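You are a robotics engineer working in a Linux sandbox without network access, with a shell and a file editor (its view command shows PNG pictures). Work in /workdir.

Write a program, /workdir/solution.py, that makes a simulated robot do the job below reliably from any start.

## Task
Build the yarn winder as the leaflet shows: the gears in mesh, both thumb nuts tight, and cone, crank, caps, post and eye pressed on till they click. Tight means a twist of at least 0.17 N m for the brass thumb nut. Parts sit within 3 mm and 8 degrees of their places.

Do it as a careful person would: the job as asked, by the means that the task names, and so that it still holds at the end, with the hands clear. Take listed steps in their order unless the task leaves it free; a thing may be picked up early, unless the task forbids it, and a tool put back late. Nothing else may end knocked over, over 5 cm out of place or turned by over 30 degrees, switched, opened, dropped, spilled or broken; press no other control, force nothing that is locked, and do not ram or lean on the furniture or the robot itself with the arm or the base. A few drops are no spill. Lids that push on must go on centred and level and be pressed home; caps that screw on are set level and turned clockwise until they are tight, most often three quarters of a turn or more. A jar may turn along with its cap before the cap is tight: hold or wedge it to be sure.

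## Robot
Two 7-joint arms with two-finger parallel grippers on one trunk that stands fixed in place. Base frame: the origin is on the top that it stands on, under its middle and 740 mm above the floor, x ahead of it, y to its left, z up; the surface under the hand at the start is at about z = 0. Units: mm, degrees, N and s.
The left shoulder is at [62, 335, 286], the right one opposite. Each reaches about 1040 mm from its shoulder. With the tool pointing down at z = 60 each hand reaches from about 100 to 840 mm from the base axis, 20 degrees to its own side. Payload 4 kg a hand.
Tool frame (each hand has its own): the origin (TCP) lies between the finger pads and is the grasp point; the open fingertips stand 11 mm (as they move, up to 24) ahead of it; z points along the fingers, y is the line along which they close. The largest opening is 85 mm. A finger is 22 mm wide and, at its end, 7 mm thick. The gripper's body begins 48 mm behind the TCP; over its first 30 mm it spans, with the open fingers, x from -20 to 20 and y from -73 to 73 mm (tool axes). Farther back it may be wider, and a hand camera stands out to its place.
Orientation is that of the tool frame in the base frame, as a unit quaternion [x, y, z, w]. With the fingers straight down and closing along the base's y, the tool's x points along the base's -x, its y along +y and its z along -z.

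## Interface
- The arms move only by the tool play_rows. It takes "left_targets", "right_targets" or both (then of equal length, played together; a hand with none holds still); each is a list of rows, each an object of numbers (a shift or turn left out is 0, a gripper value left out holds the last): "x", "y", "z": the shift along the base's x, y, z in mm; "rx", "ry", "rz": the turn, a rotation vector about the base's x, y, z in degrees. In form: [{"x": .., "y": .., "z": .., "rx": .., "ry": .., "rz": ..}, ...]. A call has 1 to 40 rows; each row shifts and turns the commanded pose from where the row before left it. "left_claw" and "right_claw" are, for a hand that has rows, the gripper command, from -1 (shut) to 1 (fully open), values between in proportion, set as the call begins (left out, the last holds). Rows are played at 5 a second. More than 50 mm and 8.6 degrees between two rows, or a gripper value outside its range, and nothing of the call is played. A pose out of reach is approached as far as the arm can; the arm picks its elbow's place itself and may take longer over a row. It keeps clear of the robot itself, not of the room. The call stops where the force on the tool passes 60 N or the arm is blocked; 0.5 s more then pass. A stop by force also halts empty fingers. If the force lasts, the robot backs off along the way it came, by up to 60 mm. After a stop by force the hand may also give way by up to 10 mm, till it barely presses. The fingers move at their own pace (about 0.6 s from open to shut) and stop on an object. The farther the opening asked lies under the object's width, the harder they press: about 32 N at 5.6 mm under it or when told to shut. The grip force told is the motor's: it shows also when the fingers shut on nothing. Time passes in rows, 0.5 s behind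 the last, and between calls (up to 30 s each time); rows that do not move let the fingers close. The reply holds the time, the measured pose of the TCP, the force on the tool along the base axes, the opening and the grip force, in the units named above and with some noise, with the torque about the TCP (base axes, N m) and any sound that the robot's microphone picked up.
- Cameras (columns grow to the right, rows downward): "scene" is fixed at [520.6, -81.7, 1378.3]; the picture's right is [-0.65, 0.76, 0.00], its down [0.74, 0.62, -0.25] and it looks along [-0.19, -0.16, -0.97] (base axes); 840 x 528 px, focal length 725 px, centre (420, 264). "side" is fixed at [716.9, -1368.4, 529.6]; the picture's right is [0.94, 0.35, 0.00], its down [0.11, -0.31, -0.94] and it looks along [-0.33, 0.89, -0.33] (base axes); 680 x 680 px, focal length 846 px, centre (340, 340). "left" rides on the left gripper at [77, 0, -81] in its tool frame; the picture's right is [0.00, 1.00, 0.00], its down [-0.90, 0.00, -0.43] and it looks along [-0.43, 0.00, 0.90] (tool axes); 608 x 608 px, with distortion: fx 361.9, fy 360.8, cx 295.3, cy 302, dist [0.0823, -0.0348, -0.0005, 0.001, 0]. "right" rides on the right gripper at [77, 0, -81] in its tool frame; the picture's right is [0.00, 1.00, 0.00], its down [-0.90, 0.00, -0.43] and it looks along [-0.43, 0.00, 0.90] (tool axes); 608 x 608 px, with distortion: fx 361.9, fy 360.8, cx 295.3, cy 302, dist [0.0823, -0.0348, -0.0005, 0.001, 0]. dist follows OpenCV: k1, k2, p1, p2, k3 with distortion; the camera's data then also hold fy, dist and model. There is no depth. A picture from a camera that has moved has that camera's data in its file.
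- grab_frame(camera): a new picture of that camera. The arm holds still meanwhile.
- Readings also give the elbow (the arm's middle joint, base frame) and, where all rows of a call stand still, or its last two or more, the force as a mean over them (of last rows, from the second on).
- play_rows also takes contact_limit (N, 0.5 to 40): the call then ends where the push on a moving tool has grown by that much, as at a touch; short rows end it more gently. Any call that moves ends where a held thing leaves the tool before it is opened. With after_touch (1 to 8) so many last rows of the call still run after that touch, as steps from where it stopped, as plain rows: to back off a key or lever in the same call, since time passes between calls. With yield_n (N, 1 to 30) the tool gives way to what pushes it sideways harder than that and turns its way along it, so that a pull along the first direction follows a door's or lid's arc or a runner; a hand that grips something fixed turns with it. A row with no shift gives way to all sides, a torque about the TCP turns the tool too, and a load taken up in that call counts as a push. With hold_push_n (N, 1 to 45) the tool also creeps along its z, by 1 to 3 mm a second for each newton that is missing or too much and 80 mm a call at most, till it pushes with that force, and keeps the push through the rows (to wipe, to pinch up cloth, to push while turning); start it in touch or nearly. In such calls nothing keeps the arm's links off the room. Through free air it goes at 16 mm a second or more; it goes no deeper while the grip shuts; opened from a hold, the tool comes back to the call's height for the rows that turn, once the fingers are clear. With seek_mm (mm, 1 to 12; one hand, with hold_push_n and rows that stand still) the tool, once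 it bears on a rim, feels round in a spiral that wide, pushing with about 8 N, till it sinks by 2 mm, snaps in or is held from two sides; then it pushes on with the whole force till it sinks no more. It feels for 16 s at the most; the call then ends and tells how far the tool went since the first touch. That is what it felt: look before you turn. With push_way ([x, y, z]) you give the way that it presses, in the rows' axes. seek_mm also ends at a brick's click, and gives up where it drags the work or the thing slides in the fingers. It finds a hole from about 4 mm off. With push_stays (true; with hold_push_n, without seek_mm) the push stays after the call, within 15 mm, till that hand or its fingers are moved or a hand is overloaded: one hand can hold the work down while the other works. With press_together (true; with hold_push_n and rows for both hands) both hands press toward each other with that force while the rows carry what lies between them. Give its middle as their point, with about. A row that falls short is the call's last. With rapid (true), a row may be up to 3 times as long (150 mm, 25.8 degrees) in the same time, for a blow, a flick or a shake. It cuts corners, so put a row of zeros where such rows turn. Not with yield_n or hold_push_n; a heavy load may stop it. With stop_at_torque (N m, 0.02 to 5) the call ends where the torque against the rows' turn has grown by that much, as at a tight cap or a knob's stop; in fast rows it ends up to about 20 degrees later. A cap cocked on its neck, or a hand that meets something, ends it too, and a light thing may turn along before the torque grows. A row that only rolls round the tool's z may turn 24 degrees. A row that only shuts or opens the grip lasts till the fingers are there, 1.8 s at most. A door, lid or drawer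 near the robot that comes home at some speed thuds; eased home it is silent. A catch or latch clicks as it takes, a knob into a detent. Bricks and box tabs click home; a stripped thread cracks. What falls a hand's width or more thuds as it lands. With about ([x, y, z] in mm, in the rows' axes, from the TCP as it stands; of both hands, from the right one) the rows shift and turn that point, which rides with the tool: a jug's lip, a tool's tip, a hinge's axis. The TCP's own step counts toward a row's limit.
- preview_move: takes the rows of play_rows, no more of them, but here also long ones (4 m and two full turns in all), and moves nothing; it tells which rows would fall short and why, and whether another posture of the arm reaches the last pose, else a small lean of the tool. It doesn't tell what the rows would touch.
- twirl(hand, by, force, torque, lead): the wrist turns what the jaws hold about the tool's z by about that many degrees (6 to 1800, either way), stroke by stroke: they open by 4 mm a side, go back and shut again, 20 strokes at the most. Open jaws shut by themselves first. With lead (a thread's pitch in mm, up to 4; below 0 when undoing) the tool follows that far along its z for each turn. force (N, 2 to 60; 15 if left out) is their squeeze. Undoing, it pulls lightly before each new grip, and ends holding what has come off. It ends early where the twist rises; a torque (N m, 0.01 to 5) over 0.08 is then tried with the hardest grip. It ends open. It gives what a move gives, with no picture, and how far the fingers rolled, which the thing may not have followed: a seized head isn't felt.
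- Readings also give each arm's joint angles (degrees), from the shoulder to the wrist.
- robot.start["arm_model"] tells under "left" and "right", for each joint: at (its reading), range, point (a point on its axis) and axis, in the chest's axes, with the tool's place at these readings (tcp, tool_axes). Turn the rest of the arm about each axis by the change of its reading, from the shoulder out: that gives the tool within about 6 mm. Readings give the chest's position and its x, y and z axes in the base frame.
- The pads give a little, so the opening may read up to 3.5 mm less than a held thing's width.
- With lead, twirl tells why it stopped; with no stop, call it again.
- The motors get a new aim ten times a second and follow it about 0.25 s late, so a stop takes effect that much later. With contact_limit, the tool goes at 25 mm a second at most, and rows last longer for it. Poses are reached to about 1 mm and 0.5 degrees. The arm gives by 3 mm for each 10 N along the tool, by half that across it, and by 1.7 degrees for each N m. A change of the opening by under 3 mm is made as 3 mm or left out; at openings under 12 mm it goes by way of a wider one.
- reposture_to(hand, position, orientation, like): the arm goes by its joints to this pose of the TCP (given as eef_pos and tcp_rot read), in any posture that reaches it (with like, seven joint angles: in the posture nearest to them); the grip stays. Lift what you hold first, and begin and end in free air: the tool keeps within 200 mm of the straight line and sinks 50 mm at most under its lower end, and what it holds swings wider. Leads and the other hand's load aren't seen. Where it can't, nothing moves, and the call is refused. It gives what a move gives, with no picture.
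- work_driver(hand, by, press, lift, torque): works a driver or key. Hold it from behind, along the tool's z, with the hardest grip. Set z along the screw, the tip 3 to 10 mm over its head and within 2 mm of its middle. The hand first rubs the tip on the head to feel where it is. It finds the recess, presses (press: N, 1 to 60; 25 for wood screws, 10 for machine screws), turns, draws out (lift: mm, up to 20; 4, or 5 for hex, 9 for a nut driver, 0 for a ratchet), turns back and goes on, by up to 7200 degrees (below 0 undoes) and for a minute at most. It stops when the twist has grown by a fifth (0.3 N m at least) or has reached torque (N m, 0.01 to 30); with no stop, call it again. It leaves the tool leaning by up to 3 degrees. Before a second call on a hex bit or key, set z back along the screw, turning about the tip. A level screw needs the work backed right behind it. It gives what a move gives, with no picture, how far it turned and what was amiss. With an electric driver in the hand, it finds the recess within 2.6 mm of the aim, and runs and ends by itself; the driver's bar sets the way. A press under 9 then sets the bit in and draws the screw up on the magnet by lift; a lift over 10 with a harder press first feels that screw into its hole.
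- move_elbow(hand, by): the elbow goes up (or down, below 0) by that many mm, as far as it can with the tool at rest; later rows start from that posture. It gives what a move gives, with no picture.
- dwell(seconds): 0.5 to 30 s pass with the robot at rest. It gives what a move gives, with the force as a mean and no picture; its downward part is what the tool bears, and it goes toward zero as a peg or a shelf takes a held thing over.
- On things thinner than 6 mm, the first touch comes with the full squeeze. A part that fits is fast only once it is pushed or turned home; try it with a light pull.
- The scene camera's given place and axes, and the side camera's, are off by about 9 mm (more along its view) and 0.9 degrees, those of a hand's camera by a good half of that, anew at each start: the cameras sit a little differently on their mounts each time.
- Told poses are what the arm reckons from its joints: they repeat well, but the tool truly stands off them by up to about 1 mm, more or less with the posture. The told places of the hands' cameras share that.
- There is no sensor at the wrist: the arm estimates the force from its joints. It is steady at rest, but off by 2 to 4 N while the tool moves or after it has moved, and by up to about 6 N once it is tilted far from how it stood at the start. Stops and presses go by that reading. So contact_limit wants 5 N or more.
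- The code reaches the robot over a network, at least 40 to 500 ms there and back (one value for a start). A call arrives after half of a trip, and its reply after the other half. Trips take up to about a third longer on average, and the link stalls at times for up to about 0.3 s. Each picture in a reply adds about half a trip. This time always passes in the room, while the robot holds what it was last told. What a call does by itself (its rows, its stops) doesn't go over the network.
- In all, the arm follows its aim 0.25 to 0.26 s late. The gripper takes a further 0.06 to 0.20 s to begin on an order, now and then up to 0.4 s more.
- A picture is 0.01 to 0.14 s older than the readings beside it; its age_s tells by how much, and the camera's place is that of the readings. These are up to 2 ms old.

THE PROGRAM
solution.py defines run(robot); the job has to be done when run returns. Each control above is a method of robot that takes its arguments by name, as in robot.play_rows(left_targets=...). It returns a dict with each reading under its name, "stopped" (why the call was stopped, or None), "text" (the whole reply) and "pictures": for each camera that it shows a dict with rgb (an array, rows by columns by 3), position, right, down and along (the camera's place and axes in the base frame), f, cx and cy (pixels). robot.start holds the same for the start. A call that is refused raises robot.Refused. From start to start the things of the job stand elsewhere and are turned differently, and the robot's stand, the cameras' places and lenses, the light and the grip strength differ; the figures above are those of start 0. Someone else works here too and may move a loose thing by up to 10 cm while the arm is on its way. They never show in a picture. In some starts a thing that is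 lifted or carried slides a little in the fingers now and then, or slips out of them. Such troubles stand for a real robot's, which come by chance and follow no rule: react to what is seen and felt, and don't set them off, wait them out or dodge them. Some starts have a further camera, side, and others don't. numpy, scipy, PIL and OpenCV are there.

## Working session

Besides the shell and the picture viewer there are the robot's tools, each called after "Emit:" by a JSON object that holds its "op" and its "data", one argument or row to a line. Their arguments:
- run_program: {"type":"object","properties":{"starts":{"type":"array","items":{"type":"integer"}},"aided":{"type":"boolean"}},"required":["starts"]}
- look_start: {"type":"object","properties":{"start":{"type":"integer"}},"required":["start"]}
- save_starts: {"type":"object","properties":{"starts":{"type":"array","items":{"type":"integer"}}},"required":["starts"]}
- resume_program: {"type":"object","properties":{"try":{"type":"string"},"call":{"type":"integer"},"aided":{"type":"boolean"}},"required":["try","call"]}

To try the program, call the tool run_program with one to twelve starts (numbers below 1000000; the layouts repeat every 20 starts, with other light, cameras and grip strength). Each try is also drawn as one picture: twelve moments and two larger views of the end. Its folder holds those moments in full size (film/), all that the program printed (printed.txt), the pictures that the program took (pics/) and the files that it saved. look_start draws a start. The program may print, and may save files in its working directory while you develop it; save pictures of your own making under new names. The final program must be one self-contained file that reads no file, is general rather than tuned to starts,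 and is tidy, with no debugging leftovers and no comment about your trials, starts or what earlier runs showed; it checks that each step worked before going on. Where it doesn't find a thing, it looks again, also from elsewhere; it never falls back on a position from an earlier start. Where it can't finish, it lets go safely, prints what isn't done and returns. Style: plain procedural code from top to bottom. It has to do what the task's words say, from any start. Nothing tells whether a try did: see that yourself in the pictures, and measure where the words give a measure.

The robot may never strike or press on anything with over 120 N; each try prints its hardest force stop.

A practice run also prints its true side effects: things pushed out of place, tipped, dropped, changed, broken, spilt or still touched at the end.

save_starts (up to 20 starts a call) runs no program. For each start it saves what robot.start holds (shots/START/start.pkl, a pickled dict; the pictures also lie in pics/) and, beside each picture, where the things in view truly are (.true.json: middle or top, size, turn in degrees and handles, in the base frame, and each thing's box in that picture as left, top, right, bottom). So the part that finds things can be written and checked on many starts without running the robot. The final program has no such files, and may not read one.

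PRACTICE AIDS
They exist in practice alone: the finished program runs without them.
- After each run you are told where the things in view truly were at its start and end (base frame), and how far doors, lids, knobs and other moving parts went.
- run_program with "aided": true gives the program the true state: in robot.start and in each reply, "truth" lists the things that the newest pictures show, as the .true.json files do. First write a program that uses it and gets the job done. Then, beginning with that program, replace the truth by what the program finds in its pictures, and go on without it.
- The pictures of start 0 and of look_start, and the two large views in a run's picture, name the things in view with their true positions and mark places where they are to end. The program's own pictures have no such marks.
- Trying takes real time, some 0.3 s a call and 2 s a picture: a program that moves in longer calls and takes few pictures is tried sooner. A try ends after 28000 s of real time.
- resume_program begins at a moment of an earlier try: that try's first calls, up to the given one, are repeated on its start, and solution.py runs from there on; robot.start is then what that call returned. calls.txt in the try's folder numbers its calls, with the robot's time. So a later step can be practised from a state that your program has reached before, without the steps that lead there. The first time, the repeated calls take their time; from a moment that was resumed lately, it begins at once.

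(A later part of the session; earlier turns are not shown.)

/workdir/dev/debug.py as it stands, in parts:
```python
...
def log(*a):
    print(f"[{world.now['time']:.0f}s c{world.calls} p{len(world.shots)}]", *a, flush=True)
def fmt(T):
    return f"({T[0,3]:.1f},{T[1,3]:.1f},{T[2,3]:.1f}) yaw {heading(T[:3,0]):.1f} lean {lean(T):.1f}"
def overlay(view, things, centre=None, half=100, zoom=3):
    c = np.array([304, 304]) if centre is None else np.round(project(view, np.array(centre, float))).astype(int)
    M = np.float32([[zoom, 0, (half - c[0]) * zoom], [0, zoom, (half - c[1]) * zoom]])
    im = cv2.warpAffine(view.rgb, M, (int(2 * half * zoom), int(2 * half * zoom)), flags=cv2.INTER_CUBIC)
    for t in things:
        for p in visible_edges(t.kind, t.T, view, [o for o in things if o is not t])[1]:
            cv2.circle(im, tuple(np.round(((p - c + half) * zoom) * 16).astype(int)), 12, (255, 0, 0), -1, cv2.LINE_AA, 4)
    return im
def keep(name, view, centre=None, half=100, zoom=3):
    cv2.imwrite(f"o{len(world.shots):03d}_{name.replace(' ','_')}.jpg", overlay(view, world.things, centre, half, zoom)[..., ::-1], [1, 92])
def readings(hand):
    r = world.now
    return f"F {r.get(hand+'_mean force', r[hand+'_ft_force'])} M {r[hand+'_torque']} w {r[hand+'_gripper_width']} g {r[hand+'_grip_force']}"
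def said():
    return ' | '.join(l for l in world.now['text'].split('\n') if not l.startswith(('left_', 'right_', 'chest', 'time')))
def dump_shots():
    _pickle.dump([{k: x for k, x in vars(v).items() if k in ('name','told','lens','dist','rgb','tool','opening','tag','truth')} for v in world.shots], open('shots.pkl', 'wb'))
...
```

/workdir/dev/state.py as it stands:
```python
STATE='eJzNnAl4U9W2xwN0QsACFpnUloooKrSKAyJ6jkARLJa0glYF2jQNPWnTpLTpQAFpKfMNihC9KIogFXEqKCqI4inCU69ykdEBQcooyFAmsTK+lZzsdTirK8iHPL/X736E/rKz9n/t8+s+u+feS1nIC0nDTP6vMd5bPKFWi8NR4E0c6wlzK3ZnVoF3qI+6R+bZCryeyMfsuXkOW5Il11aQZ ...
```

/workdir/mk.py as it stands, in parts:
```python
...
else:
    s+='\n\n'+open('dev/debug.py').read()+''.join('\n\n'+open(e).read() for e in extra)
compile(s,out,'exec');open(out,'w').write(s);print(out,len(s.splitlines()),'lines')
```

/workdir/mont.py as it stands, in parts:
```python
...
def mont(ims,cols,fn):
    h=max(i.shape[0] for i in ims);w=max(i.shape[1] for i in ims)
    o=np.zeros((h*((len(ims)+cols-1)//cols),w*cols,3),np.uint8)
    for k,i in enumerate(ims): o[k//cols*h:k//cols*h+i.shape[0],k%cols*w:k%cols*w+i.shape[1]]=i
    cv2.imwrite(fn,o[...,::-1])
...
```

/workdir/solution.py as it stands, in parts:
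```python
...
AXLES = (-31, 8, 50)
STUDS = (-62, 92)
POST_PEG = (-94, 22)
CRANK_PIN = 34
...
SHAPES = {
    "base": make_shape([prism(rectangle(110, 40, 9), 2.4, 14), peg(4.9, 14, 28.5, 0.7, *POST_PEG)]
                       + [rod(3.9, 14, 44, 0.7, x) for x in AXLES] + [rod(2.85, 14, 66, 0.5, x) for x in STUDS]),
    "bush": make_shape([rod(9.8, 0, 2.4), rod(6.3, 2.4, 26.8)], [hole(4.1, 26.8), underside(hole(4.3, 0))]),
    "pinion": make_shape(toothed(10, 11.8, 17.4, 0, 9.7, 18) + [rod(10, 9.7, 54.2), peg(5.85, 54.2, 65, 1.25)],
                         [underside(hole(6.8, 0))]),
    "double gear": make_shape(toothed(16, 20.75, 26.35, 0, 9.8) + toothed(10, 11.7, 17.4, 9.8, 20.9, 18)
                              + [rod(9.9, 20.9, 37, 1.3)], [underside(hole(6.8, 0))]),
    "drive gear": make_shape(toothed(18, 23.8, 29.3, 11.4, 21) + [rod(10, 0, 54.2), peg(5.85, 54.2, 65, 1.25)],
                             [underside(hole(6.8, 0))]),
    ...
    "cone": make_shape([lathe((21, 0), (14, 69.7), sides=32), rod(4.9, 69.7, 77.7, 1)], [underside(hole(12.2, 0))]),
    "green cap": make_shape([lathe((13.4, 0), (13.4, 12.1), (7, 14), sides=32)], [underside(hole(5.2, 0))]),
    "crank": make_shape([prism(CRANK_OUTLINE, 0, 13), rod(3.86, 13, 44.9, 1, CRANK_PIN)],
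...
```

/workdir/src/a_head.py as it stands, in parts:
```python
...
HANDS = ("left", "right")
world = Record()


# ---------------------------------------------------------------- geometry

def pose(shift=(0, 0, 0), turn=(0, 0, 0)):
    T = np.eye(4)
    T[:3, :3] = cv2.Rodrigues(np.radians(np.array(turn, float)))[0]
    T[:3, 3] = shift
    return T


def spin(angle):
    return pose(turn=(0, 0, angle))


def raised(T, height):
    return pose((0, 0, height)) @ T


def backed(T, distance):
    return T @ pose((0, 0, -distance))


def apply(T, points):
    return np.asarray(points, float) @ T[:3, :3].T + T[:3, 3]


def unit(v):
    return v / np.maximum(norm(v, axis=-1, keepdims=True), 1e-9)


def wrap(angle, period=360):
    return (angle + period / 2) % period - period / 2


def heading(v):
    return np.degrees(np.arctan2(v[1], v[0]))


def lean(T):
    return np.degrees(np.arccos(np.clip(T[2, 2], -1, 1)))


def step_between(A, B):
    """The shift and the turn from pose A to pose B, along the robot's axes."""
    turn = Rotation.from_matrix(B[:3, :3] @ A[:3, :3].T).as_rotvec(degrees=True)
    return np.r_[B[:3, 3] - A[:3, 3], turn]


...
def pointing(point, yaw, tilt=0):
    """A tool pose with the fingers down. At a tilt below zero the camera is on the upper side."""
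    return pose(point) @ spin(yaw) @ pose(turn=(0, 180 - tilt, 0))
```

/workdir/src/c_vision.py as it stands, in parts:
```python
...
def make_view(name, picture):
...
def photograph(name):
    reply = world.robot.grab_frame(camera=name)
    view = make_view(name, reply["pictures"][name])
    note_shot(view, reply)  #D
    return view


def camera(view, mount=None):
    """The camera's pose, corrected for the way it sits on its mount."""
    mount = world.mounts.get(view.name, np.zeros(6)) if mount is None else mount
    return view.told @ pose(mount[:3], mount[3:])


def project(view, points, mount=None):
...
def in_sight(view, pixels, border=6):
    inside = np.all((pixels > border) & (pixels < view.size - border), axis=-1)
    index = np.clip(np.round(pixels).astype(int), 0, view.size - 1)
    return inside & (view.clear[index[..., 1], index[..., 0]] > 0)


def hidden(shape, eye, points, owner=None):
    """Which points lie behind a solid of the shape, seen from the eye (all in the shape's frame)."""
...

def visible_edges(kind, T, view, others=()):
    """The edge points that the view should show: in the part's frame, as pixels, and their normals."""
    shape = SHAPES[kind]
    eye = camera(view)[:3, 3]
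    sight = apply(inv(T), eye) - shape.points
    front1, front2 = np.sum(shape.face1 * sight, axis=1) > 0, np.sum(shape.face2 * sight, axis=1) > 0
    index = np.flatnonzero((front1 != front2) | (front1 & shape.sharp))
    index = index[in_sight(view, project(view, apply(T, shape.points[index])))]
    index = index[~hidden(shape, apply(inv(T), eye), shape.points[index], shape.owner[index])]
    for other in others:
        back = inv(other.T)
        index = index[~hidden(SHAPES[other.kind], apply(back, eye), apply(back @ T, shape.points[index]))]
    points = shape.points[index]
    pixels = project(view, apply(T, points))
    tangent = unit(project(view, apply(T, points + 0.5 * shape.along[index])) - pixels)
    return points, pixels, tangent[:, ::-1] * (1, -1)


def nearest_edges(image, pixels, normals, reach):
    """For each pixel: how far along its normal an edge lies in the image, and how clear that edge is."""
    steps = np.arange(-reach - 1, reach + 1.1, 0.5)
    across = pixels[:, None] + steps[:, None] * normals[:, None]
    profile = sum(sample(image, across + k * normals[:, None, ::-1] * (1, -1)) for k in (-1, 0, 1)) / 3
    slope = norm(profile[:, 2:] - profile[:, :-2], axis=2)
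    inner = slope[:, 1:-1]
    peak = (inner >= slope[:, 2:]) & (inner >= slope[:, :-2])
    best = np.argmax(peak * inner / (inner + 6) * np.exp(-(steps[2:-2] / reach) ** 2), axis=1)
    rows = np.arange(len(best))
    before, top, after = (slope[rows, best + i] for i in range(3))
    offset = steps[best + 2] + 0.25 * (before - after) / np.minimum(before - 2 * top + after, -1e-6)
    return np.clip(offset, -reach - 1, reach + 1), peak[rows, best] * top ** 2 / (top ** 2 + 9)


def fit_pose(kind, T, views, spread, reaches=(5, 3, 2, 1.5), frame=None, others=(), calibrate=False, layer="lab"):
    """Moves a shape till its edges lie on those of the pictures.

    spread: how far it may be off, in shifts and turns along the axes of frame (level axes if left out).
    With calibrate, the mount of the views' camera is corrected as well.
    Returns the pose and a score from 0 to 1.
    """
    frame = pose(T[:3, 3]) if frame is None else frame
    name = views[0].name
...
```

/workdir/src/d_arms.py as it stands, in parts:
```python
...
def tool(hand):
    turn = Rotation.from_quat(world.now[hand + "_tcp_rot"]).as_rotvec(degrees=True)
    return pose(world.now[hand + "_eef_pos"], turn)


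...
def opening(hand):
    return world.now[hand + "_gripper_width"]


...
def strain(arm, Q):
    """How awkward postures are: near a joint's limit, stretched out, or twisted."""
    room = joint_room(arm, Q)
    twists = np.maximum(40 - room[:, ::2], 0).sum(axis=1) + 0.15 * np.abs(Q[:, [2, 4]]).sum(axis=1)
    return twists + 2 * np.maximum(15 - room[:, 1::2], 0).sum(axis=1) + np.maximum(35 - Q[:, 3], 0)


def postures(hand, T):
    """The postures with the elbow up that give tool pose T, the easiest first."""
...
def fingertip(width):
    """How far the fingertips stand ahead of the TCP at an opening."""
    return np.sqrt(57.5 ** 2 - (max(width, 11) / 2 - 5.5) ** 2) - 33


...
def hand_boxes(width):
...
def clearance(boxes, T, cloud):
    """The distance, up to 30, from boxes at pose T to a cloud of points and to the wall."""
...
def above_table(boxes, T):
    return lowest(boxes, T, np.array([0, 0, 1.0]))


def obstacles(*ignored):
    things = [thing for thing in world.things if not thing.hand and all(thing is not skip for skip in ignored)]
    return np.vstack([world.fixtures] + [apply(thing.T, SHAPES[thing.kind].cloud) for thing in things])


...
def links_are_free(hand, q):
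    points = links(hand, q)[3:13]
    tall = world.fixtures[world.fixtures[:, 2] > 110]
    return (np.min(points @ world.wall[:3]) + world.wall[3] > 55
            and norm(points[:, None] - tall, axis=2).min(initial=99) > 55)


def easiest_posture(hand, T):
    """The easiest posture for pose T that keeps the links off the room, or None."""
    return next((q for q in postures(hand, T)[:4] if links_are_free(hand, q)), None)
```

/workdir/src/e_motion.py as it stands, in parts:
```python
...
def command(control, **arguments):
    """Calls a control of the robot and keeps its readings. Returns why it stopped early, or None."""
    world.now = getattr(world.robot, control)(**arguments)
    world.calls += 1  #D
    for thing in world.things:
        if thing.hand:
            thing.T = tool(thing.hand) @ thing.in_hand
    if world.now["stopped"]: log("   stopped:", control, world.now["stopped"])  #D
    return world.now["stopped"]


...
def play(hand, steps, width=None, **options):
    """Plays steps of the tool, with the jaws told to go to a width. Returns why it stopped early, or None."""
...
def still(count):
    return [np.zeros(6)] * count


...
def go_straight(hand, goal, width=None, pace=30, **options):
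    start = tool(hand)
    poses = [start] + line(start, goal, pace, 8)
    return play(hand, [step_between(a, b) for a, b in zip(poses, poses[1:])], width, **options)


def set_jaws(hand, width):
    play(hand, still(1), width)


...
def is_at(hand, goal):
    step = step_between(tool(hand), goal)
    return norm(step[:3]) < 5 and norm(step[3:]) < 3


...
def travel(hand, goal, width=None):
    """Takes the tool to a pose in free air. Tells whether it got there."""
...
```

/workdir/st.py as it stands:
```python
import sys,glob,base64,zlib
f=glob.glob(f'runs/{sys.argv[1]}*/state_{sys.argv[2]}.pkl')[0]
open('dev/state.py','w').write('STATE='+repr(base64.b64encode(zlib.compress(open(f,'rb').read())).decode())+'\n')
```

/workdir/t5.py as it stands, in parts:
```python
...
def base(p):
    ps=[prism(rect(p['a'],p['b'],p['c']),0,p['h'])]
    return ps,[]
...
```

```bash
cd /workdir; python3 - <<'EOF'
s=open('src/c_vision.py').read()
i=s.index('def visible_edges');j=s.index('def nearest_edges');k=s.index('def fit_pose')
s=s[:i]+'''def visible_edges(view, things, others):
    """The points on the things' edges that the view should show, with their pixels and normals."""
    eye = camera(view)[:3, 3]
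    points, along = [], []
    for thing in things:
        shape, local_eye = SHAPES[thing.kind], apply(inv(thing.T), eye)
        sight = local_eye - shape.points
        front1, front2 = np.sum(shape.face1 * sight, axis=1) > 0, np.sum(shape.face2 * sight, axis=1) > 0
        index = np.flatnonzero((front1 != front2) | (front1 & shape.sharp))
        index = index[in_sight(view, project(view, apply(thing.T, shape.points[index])))]
        index = index[~hidden(shape, local_eye, shape.points[index], shape.owner[index])]
        for other in [*things, *others]:
            if other is not thing and len(index):
                back = inv(other.T)
                index = index[~hidden(SHAPES[other.kind], apply(back, eye), apply(back @ thing.T, shape.points[index]))]
        points.append(apply(thing.T, shape.points[index]))
        along.append(shape.along[index] @ thing.T[:3, :3].T)
    points = np.vstack(points)
    pixels = project(view, points)
    tangent = unit(project(view, points + 0.5 * np.vstack(along)) - pixels)
    return points, pixels, tangent[:, ::-1] * (1, -1)


'''+s[j:k]+'''def fit_edges(things, views, spread, reaches=(5, 3, 2, 1.5), frame=None, others=(), calibrate=False, layer="lab"):
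    """Finds the motion that lays the things' edges on those of the pictures, and a score from 0 to 1.

    spread: how far they may be off, in shifts and turns along the axes of frame (level axes if left out).
    With calibrate, the mount of the views' camera is corrected as well.
    """
    frame = pose(things[0].T[:3, 3]) if frame is None else frame
    name = views[0].name
    first_mount = world.mounts.get(name, np.zeros(6))
    spread = np.r_[spread, np.array([5, 5, 5, 0.6, 0.6, 0.6]) * calibrate]
    free = np.flatnonzero(spread)
    x = np.zeros(12)
    score = 0.0

    def motion(x):
        return frame @ pose(x[:3], x[3:6]) @ inv(frame)

    def misses(x):
        mount = first_mount + x[6:] if calibrate else None
        return np.concatenate([np.sum((project(view, apply(motion(x), points), mount) - found) * normals, axis=1)
                               for view, points, found, normals, _ in seen])

    for reach in reaches:
        seen = []
        moved = [Record(kind=thing.kind, T=motion(x) @ thing.T) for thing in things]
        for view in views:
            points, pixels, normals = visible_edges(view, moved, others)
            if len(points) >= 8:
                offset, weight = nearest_edges(getattr(view, layer), pixels, normals, reach)
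                seen.append((view, apply(inv(motion(x)), points), pixels + normals * offset[:, None], normals, weight))
        if not seen:
            return np.eye(4), 0.0
        clarity = np.concatenate([entry[4] for entry in seen])
        miss = misses(x)
        slopes = np.stack([(misses(x + 0.01 * np.eye(12)[i]) - miss) / 0.01 for i in free], axis=1)
        prior = 1 / spread[free] ** 2
        change = np.zeros(len(free))
        for width in (1, 0.6, 0.4, 0.3):
            weight = clarity / (1 + ((miss + slopes @ change) / (width * reach)) ** 2) ** 2
            change = -np.linalg.solve(slopes.T @ (slopes * weight[:, None]) + np.diag(prior),
                                      slopes.T @ (weight * miss) + prior * x[free])
        x[free] += change
        score = np.mean(clarity * np.exp(-(miss + slopes @ change) ** 2))
        if calibrate:
            world.mounts[name] = first_mount + x[6:]
    return motion(x), score


def all_but(*things):
    return [thing for thing in world.things if all(thing is not skipped for skipped in things)]


def fit_thing(thing, views, spread, start=None, **options):
    """The pose of one thing in the pictures, and its score."""
    start = thing.T if start is None else start
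    motion, score = fit_edges([Record(kind=thing.kind, T=start)], views, spread, others=all_but(thing), **options)
    return motion @ start, score
'''
open('src/c_vision.py','w').write(s)
s=open('src/d_arms.py').read()
s=s.replace('''    things = [thing for thing in world.things if not thing.hand and all(thing is not skip for skip in ignored)]
''','''    things = [thing for thing in all_but(*ignored) if not thing.hand]
''')
s=s.replace('''    """The easiest posture for pose T that keeps the links off the room, or None."""
    return next((q for q in postures(hand, T)[:4] if links_are_free(hand, q)), None)''','''    """The easiest posture for pose T that keeps the links off the room, or None."""
    key = (hand, (T * (50, 50, 50, 0.5)).round().astype(int).tobytes())
    if key not in world.postures:
        world.postures[key] = next((q for q in postures(hand, T)[:4] if links_are_free(hand, q)), None)
    return world.postures[key]''')
open('src/d_arms.py','w').write(s)
s=open('src/a_head.py').read()
s=s.replace('''world = Record()
''','''world = Record()


class Setback(Exception):
    """Something did not go as planned; the step is looked at anew."""
''')
open('src/a_head.py','w').write(s)
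s=open('src/e_motion.py').read()
s=s.replace('''    for thing in world.things:
        if thing.hand:
            thing.T = tool(thing.hand) @ thing.in_hand
    if world.now["stopped"]: log("   stopped:", control, world.now["stopped"])  #D
    return world.now["stopped"]
''','''    world.clicks += "click" in world.now["text"].lower()
    if world.now["stopped"] and "as much as was asked" not in world.now["stopped"]: log("   stopped:", control, world.now["stopped"])  #D
    if "sound" in world.now["text"] or "heard" in world.now["text"]: log("   SOUND", said())  #D
    for thing in world.things:
        if thing.hand:
            thing.T = tool(thing.hand) @ thing.in_hand
            if opening(thing.hand) < 0.6 * thing.width:
                thing.hand, thing.lost = None, True
                raise Setback(f"the {thing.kind} slipped out of the fingers")
    return world.now["stopped"]
''')
open('src/e_motion.py','w').write(s)
s=open('dev/debug.py').read()
s=s.replace('''    for t in things:
        for p in visible_edges(t.kind, t.T, view, [o for o in things if o is not t])[1]:
            cv2.circle''','''    if things:
        for p in visible_edges(view, things, [])[1]:
            cv2.circle''').replace("if not l.startswith(('left_', 'right_', 'chest', 'time'))","if not l.startswith(('left_', 'right_', 'chest', 'time', 'left joints', 'right joints'))")
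open('dev/debug.py','w').write(s)
EOF
cat > src/g_plan.py <<'EOF'
# ---------------------------------------------------------------- choosing hands and grasps

def hold(z, width, depth, yaws=None, x=0.0):
    """A place to grip a part: how wide it is there, how far the fingertips pass it, and the yaws unless it is round."""
    return Record(point=np.array([x, 0, z]), width=width, depth=depth, yaws=yaws)


HOLDS = {
    "bush": [hold(15, 12.6, 7)],
    "pinion": [hold(44, 20, 9)],
    "double gear": [hold(29, 20, 6)],
    "drive gear": [hold(44, 20, 9)],
    "spacer": [hold(22, 16, 8)],
    "bridge": [hold(4, 32, 7, (0, 180))],
    "nut": [hold(9, 25, 6)],
    "platter": [hold(19, 23.8, 6)],
    "cone": [hold(50, 33.5, 8)],
    "green cap": [hold(7, 26.8, 5)],
    "crank": [hold(7, 28, 5.5, (0, 180), x=-3), hold(31, 7.7, 7, x=CRANK_PIN)],
    "grip": [hold(13, 19.8, 7)],
    "end cap": [hold(6, 16, 4)],
    "post": [hold(79, 13.8, 9, (0, 90, 180, 270))],
    "eye": [hold(8, 14, 6, (90, 270)), hold(22.8, 17, 6, (0, 180))],
}
GAP = 14


def grasps(kind, T, tilts):
    """Ways to grip a part that rests at T: records with the hold and the tool's pose in the part's frame."""
    result = []
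    for rank, place in enumerate(HOLDS[kind]):
        level = heading(T[2, :2])
        yaws = place.yaws or (range(0, 360, 15) if abs(T[2, 2]) > 0.97 else (level, level + 180))
        boxes, tip = hand_boxes(place.width), fingertip(place.width)
        for yaw, tilt in itertools.product(yaws, tilts):
            aim = pointing(place.point, yaw, tilt)
            if abs((T @ aim)[2, 1]) > 0.2 or lean(T @ aim) < 117:
                continue
            side = 5 * np.sign((T @ aim)[2, 0]) * (lean(T @ aim) < 170)
            for shift, depth in ((0, place.depth), (0, 0.75 * place.depth), (side, 5), (side, 3)):
                G = aim @ pose((shift, 0, depth - tip))
                if above_table(boxes, T @ G) > 1.3:
                    result.append(Record(hold=place, G=G, tilt=tilt, cost=30 * rank + 3 * (place.depth - depth)))
                    break
    return result


def stand_off(kind, grasp):
    """How far back from a grasp the fingers are clear of the part, and the camera sees it well."""
    return max(55, 20 + fingertip(grasp.hold.width) - apply(inv(grasp.G), SHAPES[kind].corners)[:, 2].min())


def effort(hand, poses, width, cloud, least_room=3.0):
    """What it costs to have the hand at these poses; infinite where it has no room or can't reach."""
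    if any(hand == barred and norm(step_between(poses[0], T)) < 12 for barred, T in world.barred):
        return np.inf
    boxes = hand_boxes(width)
    room = min(clearance(boxes, T, cloud) for T in poses)
    if room < least_room or min(above_table(boxes, T) for T in poses) < 1:
        return np.inf
    Q = []
    for T in (poses[0], poses[-1]):
        Q.append(easiest_posture(hand, T))
        if Q[-1] is None:
            return np.inf
    return strain(world.arms[hand], np.array(Q)).max() + 4 * max(14 - room, 0)


def effort_on_table(hand, kind, T, grasp, cloud):
    """The cost of taking up, or setting down, a part at T."""
    own = apply(T, SHAPES[kind].cloud)
    poses = [backed(T @ grasp.G, stand_off(kind, grasp) * share) for share in (0, 0.3, 0.6, 1)]
    if min(clearance(hand_boxes(grasp.hold.width + gap), poses[0], own) for gap in (4, GAP)) < 0.8:
        return np.inf
    return grasp.cost + effort(hand, poses, grasp.hold.width + GAP, cloud)


def seat_of(step):
    return world.built[step.on].T @ step.place


def best_seat(hand, step, G, width, cloud):
    """Of the turns of the part that are alike in its seat, the easiest for this grasp: its cost and the turn."""
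    seat = seat_of(step)
    turns = np.arange(0, 360, step.alike)
    if step.alike < 90:
        across = heading(world.base.T[:3, 0]) - heading((seat @ G)[:3, 1]) + 90
        turns = across + turns + (0 if step.fit != "thread" else step.sweep / 2)
    if step.fit == "thread":
        turns = turns[[0, len(turns) // 2]]
    best = (np.inf, 0)
    for turn in turns:
        T = seat @ spin(turn) @ G
        cost = effort(hand, [raised(T, height) for height in (0, 20, 40, 70)], width + 8, cloud, 1.5)
        if step.sweep and cost < np.inf:
            swept = T @ spin(step.sweep)
            cost = max(cost, effort(hand, [swept], width + 8, cloud, 1.5))
            if cost < np.inf and abs(easiest_posture(hand, swept)[6] - easiest_posture(hand, T)[6]) > 150:
                continue
        best = min(best, (cost, turn))
    return best


def direct_plan(step, part, T, seat_costs):
    """The easiest way to take the part from T straight to its seat: cost, hand and grasp."""
    best = (np.inf, None, None)
    if lean(T) > 10:
        return best
    cloud = obstacles(part)
    for hand, grasp in itertools.product(HANDS, grasps(part.kind, T, [0])):
        key = (hand, grasp.cost, round(heading(grasp.G[:3, 1])) % 360 * (step.alike >= 90))
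        if key not in seat_costs:
            seat_costs[key] = best_seat(hand, step, grasp.G, grasp.hold.width, cloud)[0]
        cost = seat_costs[key] + 25 * (hand != world.last_hand)
        if cost < best[0]:
            cost += effort_on_table(hand, part.kind, T, grasp, cloud)
            best = (cost, hand, grasp) if cost < best[0] else best
    return best


def free_spots(part, hand):
    """Empty places on the mat, those first that are roomy and handy."""
    grid = np.array([(x, y, 0) for x in range(-350, 351, 25) for y in range(-260, 111, 25) if not -185 < y < -115])
    spots = apply(world.room, grid)
    cloud = obstacles(part)[::3]
    room = np.array([norm(cloud[:, :2] - spot[:2], axis=1).min() for spot in spots])
    room -= norm(SHAPES[part.kind].corners[:, :2], axis=1).max()
    reach = np.array([np.abs(norm(spots[:, :2] - world.arms[h].shoulder[:2], axis=1) - 470) for h in HANDS])
    cost = (np.maximum(reach[HANDS.index(hand)] - 90, 0) + 0.4 * np.maximum(reach - 150, 0).sum(axis=0)
            + 3 * np.maximum(70 - room, 0) + 0.15 * norm(grid, axis=1) + 40 * (grid[:, 1] < -150))
    chosen = []
    for i in np.argsort(cost):
        if room[i] > 22 and len(chosen) < 14 and all(norm(spots[i] - spot) > 55 for spot in chosen):
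            chosen.append(spots[i])
    return chosen


def places_to_set_down(part, hand, grasp, attitude):
    """Yields poses where this hand can set the part down in an attitude, the easiest turns at each spot first."""
    cloud = obstacles(part)
    for spot in free_spots(part, hand):
        options = [pose(spot) @ spin(yaw) @ attitude for yaw in range(0, 360, 20)]
        costs = [effort_on_table(hand, part.kind, T, grasp, cloud) for T in options]
        yield from (options[i] for i in np.argsort(costs)[:2] if costs[i] < np.inf)


def attitude_of(T):
    return pose((0, 0, T[2, 3])) @ pose(-T[:3, 3]) @ T


def detour_plan(step, part):
    """A way to set the part down better, upright and in good reach if that can be done: hand, grasp and pose."""
    cloud, seat_costs, options = obstacles(part), {}, []
    for hand, grasp in itertools.product(HANDS, grasps(part.kind, part.T, range(-180, 180, 15))):
        slant = 180 - lean(part.T @ grasp.G)
        cost = effort_on_table(hand, part.kind, part.T, grasp, cloud) + 0.02 * (slant ** 2 + min(abs(grasp.tilt), 90) ** 2)
        if cost < np.inf:
            options.append((cost, hand, grasp))
    options.sort(key=lambda option: option[0])
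    second_best = None
    for hand in sorted(HANDS, key=lambda hand: min([cost for cost, h, _ in options if h == hand], default=np.inf)):
        upright = [grasp for _, h, grasp in options if h == hand and above_table(hand_boxes(grasp.hold.width), grasp.G) > 1.3]
        for grasp in list({grasp.tilt: grasp for grasp in upright[::-1]}.values())[::-1][:4]:
            for T in itertools.islice(places_to_set_down(part, hand, grasp, np.eye(4)), 16):
                if direct_plan(step, part, T, seat_costs)[0] < np.inf:
                    return hand, grasp, T
                second_best = second_best or (hand, grasp, T)
    if second_best:
        return second_best
    for _, hand, grasp in options[:12]:
        side = grasp.G[:3, 2] * (-1, -1, 0) + 1e-3 * grasp.G[:3, 0]
        attitude = lying(part.kind, heading(side)) if lean(part.T) > 150 else attitude_of(part.T)
        for T in places_to_set_down(part, hand, grasp, attitude):
            return hand, grasp, T
    raise Setback(f"no hand can get at the {part.kind}")
EOF
cat > src/h_handle.py <<'EOF'
# ---------------------------------------------------------------- taking, checking and setting down

def reach(hand, goal, width=None, work=None):
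    """Travels to a pose; where that fails, the pose of the work there is not planned again."""
    world.last_hand = hand
    if not travel(hand, goal, width):
        world.barred.append((hand, goal if work is None else work))
        raise Setback(f"the {hand} arm found no way")


def take(part, hand, grasp):
    """Looks at a part from close by, grips it and lifts it."""
    distance = stand_off(part.kind, grasp)
    reach(hand, backed(part.T @ grasp.G, distance), grasp.hold.width + GAP, part.T @ grasp.G)
    view = photograph(hand)
    look_at_loose_part(part, view)
    keep("take_" + part.kind, view, part.T[:3, 3], 150, 2)  #D
    goal = part.T @ grasp.G
    go_straight(hand, backed(goal, distance - 12), grasp.hold.width + GAP)
    go_straight(hand, goal, contact_limit=10)
    if is_at(hand, goal):
        set_jaws(hand, 0)
    log("take", part.kind, hand, "tilt", grasp.tilt, step_between(goal, tool(hand)), readings(hand))  #D
    if not -4 < opening(hand) - grasp.hold.width < 3:
        set_jaws(hand, grasp.hold.width + GAP)
        go_straight(hand, backed(goal, distance))
        raise Setback(f"the grip on the {part.kind} failed")
    in_hand = inv(tool(hand)) @ part.T
    part.in_hand = pose((0, -apply(in_hand, grasp.hold.point)[1], 0)) @ in_hand
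    part.hand, part.width, part.grasp = hand, grasp.hold.width, grasp
    go_straight(hand, raised(tool(hand), 35))


def look_at_held_part(part, view):
    """Measures how a part sits in the fingers, where it may have slid or swung."""
    frame = view.tool @ pose(apply(part.in_hand, part.grasp.hold.point))
    T, score = fit_thing(part, [view], (1, 0.4, 0.3, 0.3, 0.4, 2), frame=frame, reaches=(4, 2, 1.5))
    first = step_between(part.in_hand, inv(view.tool) @ T), score  #D
    for slide, swing in ((0, 0), (4, 0), (-4, 0), (0, 8), (0, -8), (0, 18), (0, -18), (9, 0)):
        start = frame @ pose((0, 0, slide), (0, swing, 0)) @ inv(frame) @ part.T
        other, other_score = fit_thing(part, [view], (3, 0.4, 3, 0.4, 6, 5), start, frame=frame, reaches=(9, 5, 3, 2, 1.5))
        if not slide and not swing: second = step_between(part.in_hand, inv(view.tool) @ other), other_score  #D
        if other_score > 1.12 * score:
            T, score = other, other_score
    log("in hand", part.kind, "tight", first[0], "%.2f" % first[1], "loose", second[0], "%.2f" % second[1], "used", step_between(part.in_hand, inv(view.tool) @ T), "%.2f" % score)  #D
    part.T, part.in_hand = T, inv(view.tool) @ T


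def let_go(part, gap=GAP):
    hand, part.hand = part.hand, None
    set_jaws(hand, part.width + gap)


def set_down(part, T):
    """Stands a held part on the table at pose T."""
    hand = part.hand
    reach(hand, raised(T, 30) @ inv(part.in_hand), work=T @ part.grasp.G)
    view = photograph(hand)
    look_at_held_part(part, view)
    keep("down_" + part.kind, view, part.T[:3, 3], 150, 2)  #D
    goal = T @ inv(part.in_hand)
    goal = raised(goal, max(2.5 - above_table(hand_boxes(part.width), goal), 0))
    go_straight(hand, raised(goal, 8))
    go_straight(hand, raised(goal, -2), pace=3, contact_limit=5)
    log("set down", part.kind, step_between(T, part.T), readings(hand))  #D
    let_go(part)
    part.T = T
    go_straight(hand, backed(tool(hand), stand_off(part.kind, part.grasp)))


def fetch(step):
    """Gets a part for the step into a hand that can build it in, standing it up or passing it on first if need be."""
    for _ in range(5):
        parts = loose_parts(step.kind)
        seat_costs = {}
        plans = [direct_plan(step, part, part.T, seat_costs) + (part,) for part in parts]
        cost, hand, grasp, part = min(plans, key=lambda plan: plan[0])
        if cost < np.inf:
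            take(part, hand, grasp)
            return part
        hand, grasp, T = detour_plan(step, part)
        log("detour", part.kind, hand, grasp.tilt, fmt(part.T), "to", fmt(T))  #D
        take(part, hand, grasp)
        set_down(part, T)
    raise Setback(f"the {step.kind} could not be brought to hand")
EOF
cat > src/i_build.py <<'EOF'
# ---------------------------------------------------------------- building

def make_step(name, kind, on, place, entry, fit="loose", alike=15, sweep=0):
    """entry: the height over its seat where the part meets what takes it. alike: the turn after which it looks the same."""
    return Record(name=name, kind=kind, on=on, place=pose(place), entry=entry, fit=fit, alike=alike, sweep=sweep)


STEPS = [
    make_step("first bush", "bush", "base", (AXLES[0], 0, 14), 30),
    make_step("second bush", "bush", "base", (AXLES[1], 0, 14), 30),
    make_step("third bush", "bush", "base", (AXLES[2], 0, 14), 30),
    make_step("pinion", "pinion", "base", (AXLES[0], 0, 16.9), 27, alike=180),
    make_step("double gear", "double gear", "base", (AXLES[1], 0, 16.9), 27, alike=180),
    make_step("drive gear", "drive gear", "base", (AXLES[2], 0, 16.9), 27, alike=180),
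    make_step("first spacer", "spacer", "base", (STUDS[0], 0, 14), 52),
    make_step("second spacer", "spacer", "base", (STUDS[1], 0, 14), 52),
    make_step("bridge", "bridge", "base", (15, 0, 46), 36, alike=360),
    make_step("first nut", "nut", "base", (STUDS[0], 0, 54), 12, "thread", sweep=72),
    make_step("second nut", "nut", "base", (STUDS[1], 0, 54), 12, "thread", sweep=72),
    make_step("platter", "platter", "pinion", (0, 0, 54.2), 11, "socket", sweep=100),
    make_step("cone", "cone", "platter", (0, 0, 10.6), 16, "click"),
    make_step("green cap", "green cap", "cone", (0, 0, 69.7), 8, "click"),
    make_step("crank", "crank", "drive gear", (0, 0, 54.2), 11, "click", alike=360),
    make_step("grip", "grip", "crank", (CRANK_PIN, 0, 13), 32),
    make_step("end cap", "end cap", "crank", (CRANK_PIN, 0, 37.5), 7.5, "click"),
    make_step("post", "post", "base", (*POST_PEG, 14), 14.5, "click", alike=90),
    make_step("eye", "eye", "post", (0, 0, 91.7), 9.3, "click", alike=180),
]


def look_at_winder(view):
    """Follows the winder, which stands loose, by the edges of all that is built so far."""
    things = list(world.built.values())
    level = pose((0, 0, -world.base.T[2, 3]))
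    starts = [Record(kind=thing.kind, T=level @ thing.T) for thing in things]
    motion, score = fit_edges(starts, [view], (3, 3, 0.1, 0, 0, 1.5), (8, 5, 3, 2, 1.5), others=all_but(*things))
    log("winder", step_between(world.base.T, motion @ level @ world.base.T), "%.2f" % score)  #D
    for thing in things:
        thing.T = motion @ level @ thing.T


def look_at_turning_part(thing, view):
    """Measures how far a gear or the crank has turned on its axle."""
    fits = [fit_thing(thing, [view], (0.1, 0.1, 0.1, 0, 0, 8), thing.T @ spin(turn)) for turn in (0, -8, 8, -17, 17)]
    T, score = max(fits, key=lambda fit: fit[1] - 0.002 * abs(step_between(thing.T, fit[0])[5]))
    log("turning", thing.kind, step_between(thing.T, T), [round(f[1], 2) for f in fits])  #D
    thing.T = thing.T @ spin(step_between(thing.T, T)[5])


def height_over(part, seat):
    return part.T[2, 3] - seat[2, 3]


def line_up(part, step):
    """Brings a held part just over its seat, by a picture of both. Returns the seat."""
    hand = part.hand
    cost, turn = best_seat(hand, step, inv(part.in_hand), part.width, obstacles(part))
    if cost == np.inf:
        raise Setback(f"the {part.kind} can't be put in as it is held")
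    goal = seat_of(step) @ spin(turn) @ inv(part.in_hand)
    reach(hand, raised(goal, step.entry + 14), work=goal)
    view = photograph(hand)
    look_at_held_part(part, view)
    look_at_winder(view)
    if step.on in ("drive gear", "crank"):
        look_at_turning_part(world.built[step.on], view)
    keep("line_" + part.kind, view, part.T[:3, 3], 200, 2)  #D
    seat = seat_of(step) @ spin(turn)
    go_straight(hand, raised(seat, step.entry + 3) @ inv(part.in_hand))
    log("hover", step_between(seat, part.T), readings(hand))  #D
    return seat


def lower(part, seat, limit=7):
    go_straight(part.hand, raised(seat, -2) @ inv(part.in_hand), pace=4, contact_limit=limit)
    log("lower", step_between(seat, part.T), readings(part.hand), said()[:0])  #D


def push(part, seat, force, **options):
    play(part.hand, still(4), hold_push_n=force, push_way=[0, 0, -1], **options)
    log("push", force, options, step_between(seat, part.T), readings(part.hand), said())  #D
EOF
cat > src/f_find.py <<'EOF'
# ---------------------------------------------------------------- finding things

def lying(kind, roll=0):
    """The pose in which a part rests on its side, with the side at this heading in its own frame up."""
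    T = pose(turn=(0, -90, 0)) @ spin(-roll)
    corners = SHAPES[kind].corners
    hull = cv2.convexHull(np.float32(apply(T, corners)[:, [0, 2]]))[:, 0]
    runs = np.roll(hull, -1, axis=0) - hull
    middle = apply(T, corners.mean(axis=0))[[0, 2]]
    under = (np.minimum(hull[:, 0], hull[:, 0] + runs[:, 0]) <= middle[0]) & (np.maximum(hull[:, 0], hull[:, 0] + runs[:, 0]) > middle[0])
    run = runs[under][np.argmin((hull + runs / 2)[under, 1])]
    T = pose(turn=(0, wrap(heading(run), 180), 0)) @ T
    return raised(T, -apply(T, corners)[:, 2].min())
EOF
cat > dev/xlib.py <<'EOF'
def thing(kind, T):
    t = Record(kind=kind, T=T, hand=None, in_hand=None, lost=False); world.things.append(t); return t
def load_state(robot):
    import base64, zlib
    d = _pickle.loads(zlib.decompress(base64.b64decode(STATE))); d.pop('P', None); vars(world).update(d); world.robot = robot; world.now = robot.start; world.shots = []; world.calls = 0; world.postures = {}
def save_state(name):
    _pickle.dump({k:v for k,v in vars(world).items() if k not in('robot','shots','now','postures')}, open(f'state_{name.replace(" ","_")}.pkl','wb')); log('STATE', name, len(world.shots)+world.calls)
EOF
cat > dev/exp3.py <<'EOF'
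def loose_parts(kind):
    return [t for t in world.things if t.kind==kind and all(t is not b for b in world.built.values())]
def look_at_loose_part(part, view):
    rnd = HOLDS[part.kind][0].yaws is None and 'gear' not in part.kind and part.kind!='pinion' and lean(part.T)<10
    T, s = fit_thing(part, [view], (3,3,.2,0,0,0 if rnd else 8), reaches=(8,5,3,2,1.5))
    log('look', part.kind, step_between(part.T,T), '%.2f'%s)
    if s < .3:
        keep('miss', view, part.T[:3,3], 150, 2)
        tr = (view.truth or []) + (photograph('scene').truth or [])
        nm = {'green cap':'cone cap','crank':'purple crank','cone':'yarn cone'}.get(part.kind, part.kind)
        e = [e for e in tr if nm in e['name']][0]; log('MOVED', e)
        c = apply(part.T, SHAPES[part.kind].middle); part.T = pose((*(np.array(e['centre'])-c)[:2],0))@part.T
        raise Setback('moved')
    part.T = T
def run(robot):
    load_state(robot); world.barred=[]; world.last_hand='left'; world.clicks=0; world.room=world.base.T
    for t in world.things: t.lost=False
    T = world.things; by = lambda k: [t for t in T if t.kind==k]
    world.built = {'base':world.base}
    for st in STEPS[:11]:
        seat = seat_of(st); t = min(by(st.kind), key=lambda t: norm(t.T[:3,3]-seat[:3,3])); t.T = seat; world.built[st.name] = t
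    p = by('platter')[0]; p.width=23.8; p.grasp=Record(hold=HOLDS['platter'][0], G=inv(p.in_hand))
    thing('cone', pose((614,184,0))@spin(4)@lying('cone')); log(fmt(T[-1].T), apply(T[-1].T, SHAPES['cone'].middle))
    thing('crank', pose((606,-354.3,0))@spin(45)@pose(turn=(0,0,-90))@pose(turn=(0,0,90))@CR); 
    thing('eye', pose((171.2,-354.9,0))@spin(-83)@lying('eye'))
    try:
      for st in STEPS[11:]:
        for attempt in range(3):
          try:
            part = p if st.kind=='platter' else fetch(st); h = part.hand
            save_state(st.name)
            seat = line_up(part, st); lower(part, seat)
            if st.fit=='socket':
                for i in range(10):
                    if height_over(part, seat) < 3: break
                    play(h, [np.r_[0,0,0,0,0,-5]]*2, hold_push_n=4); log('roll', step_between(seat, part.T), readings(h), said(), [(e['name'],e['yaw']) for e in photograph(h).truth if 'pinion' in e['name'] or 'platter' in e['name']])
            if height_over(part, seat) > st.entry-1.5: push(part, seat, 8, seek_mm=3)
            if st.fit!='loose':
                c = world.clicks
                for f in (10,15,20,25,30,38):
                    push(part, seat, f)
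                    if world.clicks>c or st.fit=='socket': break
            let_go(part, 8); part.T = seat; world.built[st.name] = part
            go_straight(h, raised(tool(h), 65)); v = photograph(h); look_at_winder(v)
            T2, s = fit_thing(part, [v], (.5,.5,3,0,0,5)); log('check', step_between(seat,T2), s, [e for e in v.truth if st.kind.split()[-1] in e['name']]); keep('done_'+st.kind, v, part.T[:3,3], 200, 2)
            break
          except Setback as e: log('SETBACK', e)
    finally:
        dump_shots()
CR = np.eye(4)
EOF
python3 st.py 014 platter; python3 mk.py dev/xlib.py dev/state.py dev/exp3.py; cat > t11.py <<'EOF'
exec(open('solution.py').read())
import pickle
from mont import *
class R: pass
r=R();r.start=pickle.load(open('shots/3/start.pkl','rb'));load_state(r)
S=pickle.load(open('runs/006_start3/shots.pkl','rb'))
def mv(p):
    world.now[p['hand']+'_eef_pos']=p['p'];world.now[p['hand']+'_tcp_rot']=p['q'];world.now[p['hand']+'_gripper_width']=p['w'];return make_view(p['hand'],p)
ims=[]
for k,ids,o,rolls in (('cone',(57,58,59),(614,184),[0]),('crank',(29,30,31,32),(606,-354.3),[82.6,-82.6]),('eye',(20,),(171.2,-354.9),[0])):
    V=[mv(S[i]) for i in ids];best=(0,)
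    for roll in rolls:
      for yaw in range(0,360,15):
        t=Record(kind=k,T=pose((*o,0))@spin(yaw)@lying(k,roll));m,s=fit_edges([t],V,(4,4,.2,0,0,10))
        if s>best[0]: best=(s,m@t.T,roll,yaw)
    T=best[1];A=T@inv(lying(k,best[2]));print(k,best[0],best[2:],fmt(A),apply(T,SHAPES[k].middle),lying(k,best[2]))
    ims.append(overlay(V[0],[Record(kind=k,T=T)],T[:3,3],100,3))
mont(ims,3,'v/a.png')
EOF
python3 t11.py
```

```text
solution.py 1216 lines
cone 0.6815634974610737 (0, 0) (614.2,183.8,-0.2) yaw 2.1 lean 0.0 [575.58 182.44  16.83] [[-0.1   0.   -0.99  0.  ]
 [ 0.    1.    0.    0.  ]
 [ 0.99  0.   -0.1  20.95]
 [ 0.    0.    0.    1.  ]]
crank 0.1643919548613178 (82.6, 45) (604.6,-354.4,-0.0) yaw 45.9 lean 0.0 [ 600.67 -379.83   10.55] [[-0.06 -0.44 -0.9   0.  ]
 [-0.99  0.13  0.    0.  ]
 [ 0.12  0.89 -0.45 18.84]
 [ 0.    0.    0.    1.  ]]
eye 0.3326390436868346 (0, 270) (172.6,-355.1,-0.0) yaw -83.0 lean 0.0 [ 170.77 -340.12    6.43] [[-0.27  0.   -0.96  0.  ]
 [ 0.    1.    0.    0.  ]
 [ 0.96  0.   -0.27 10.69]
 [ 0.    0.    0.    1.  ]]
```

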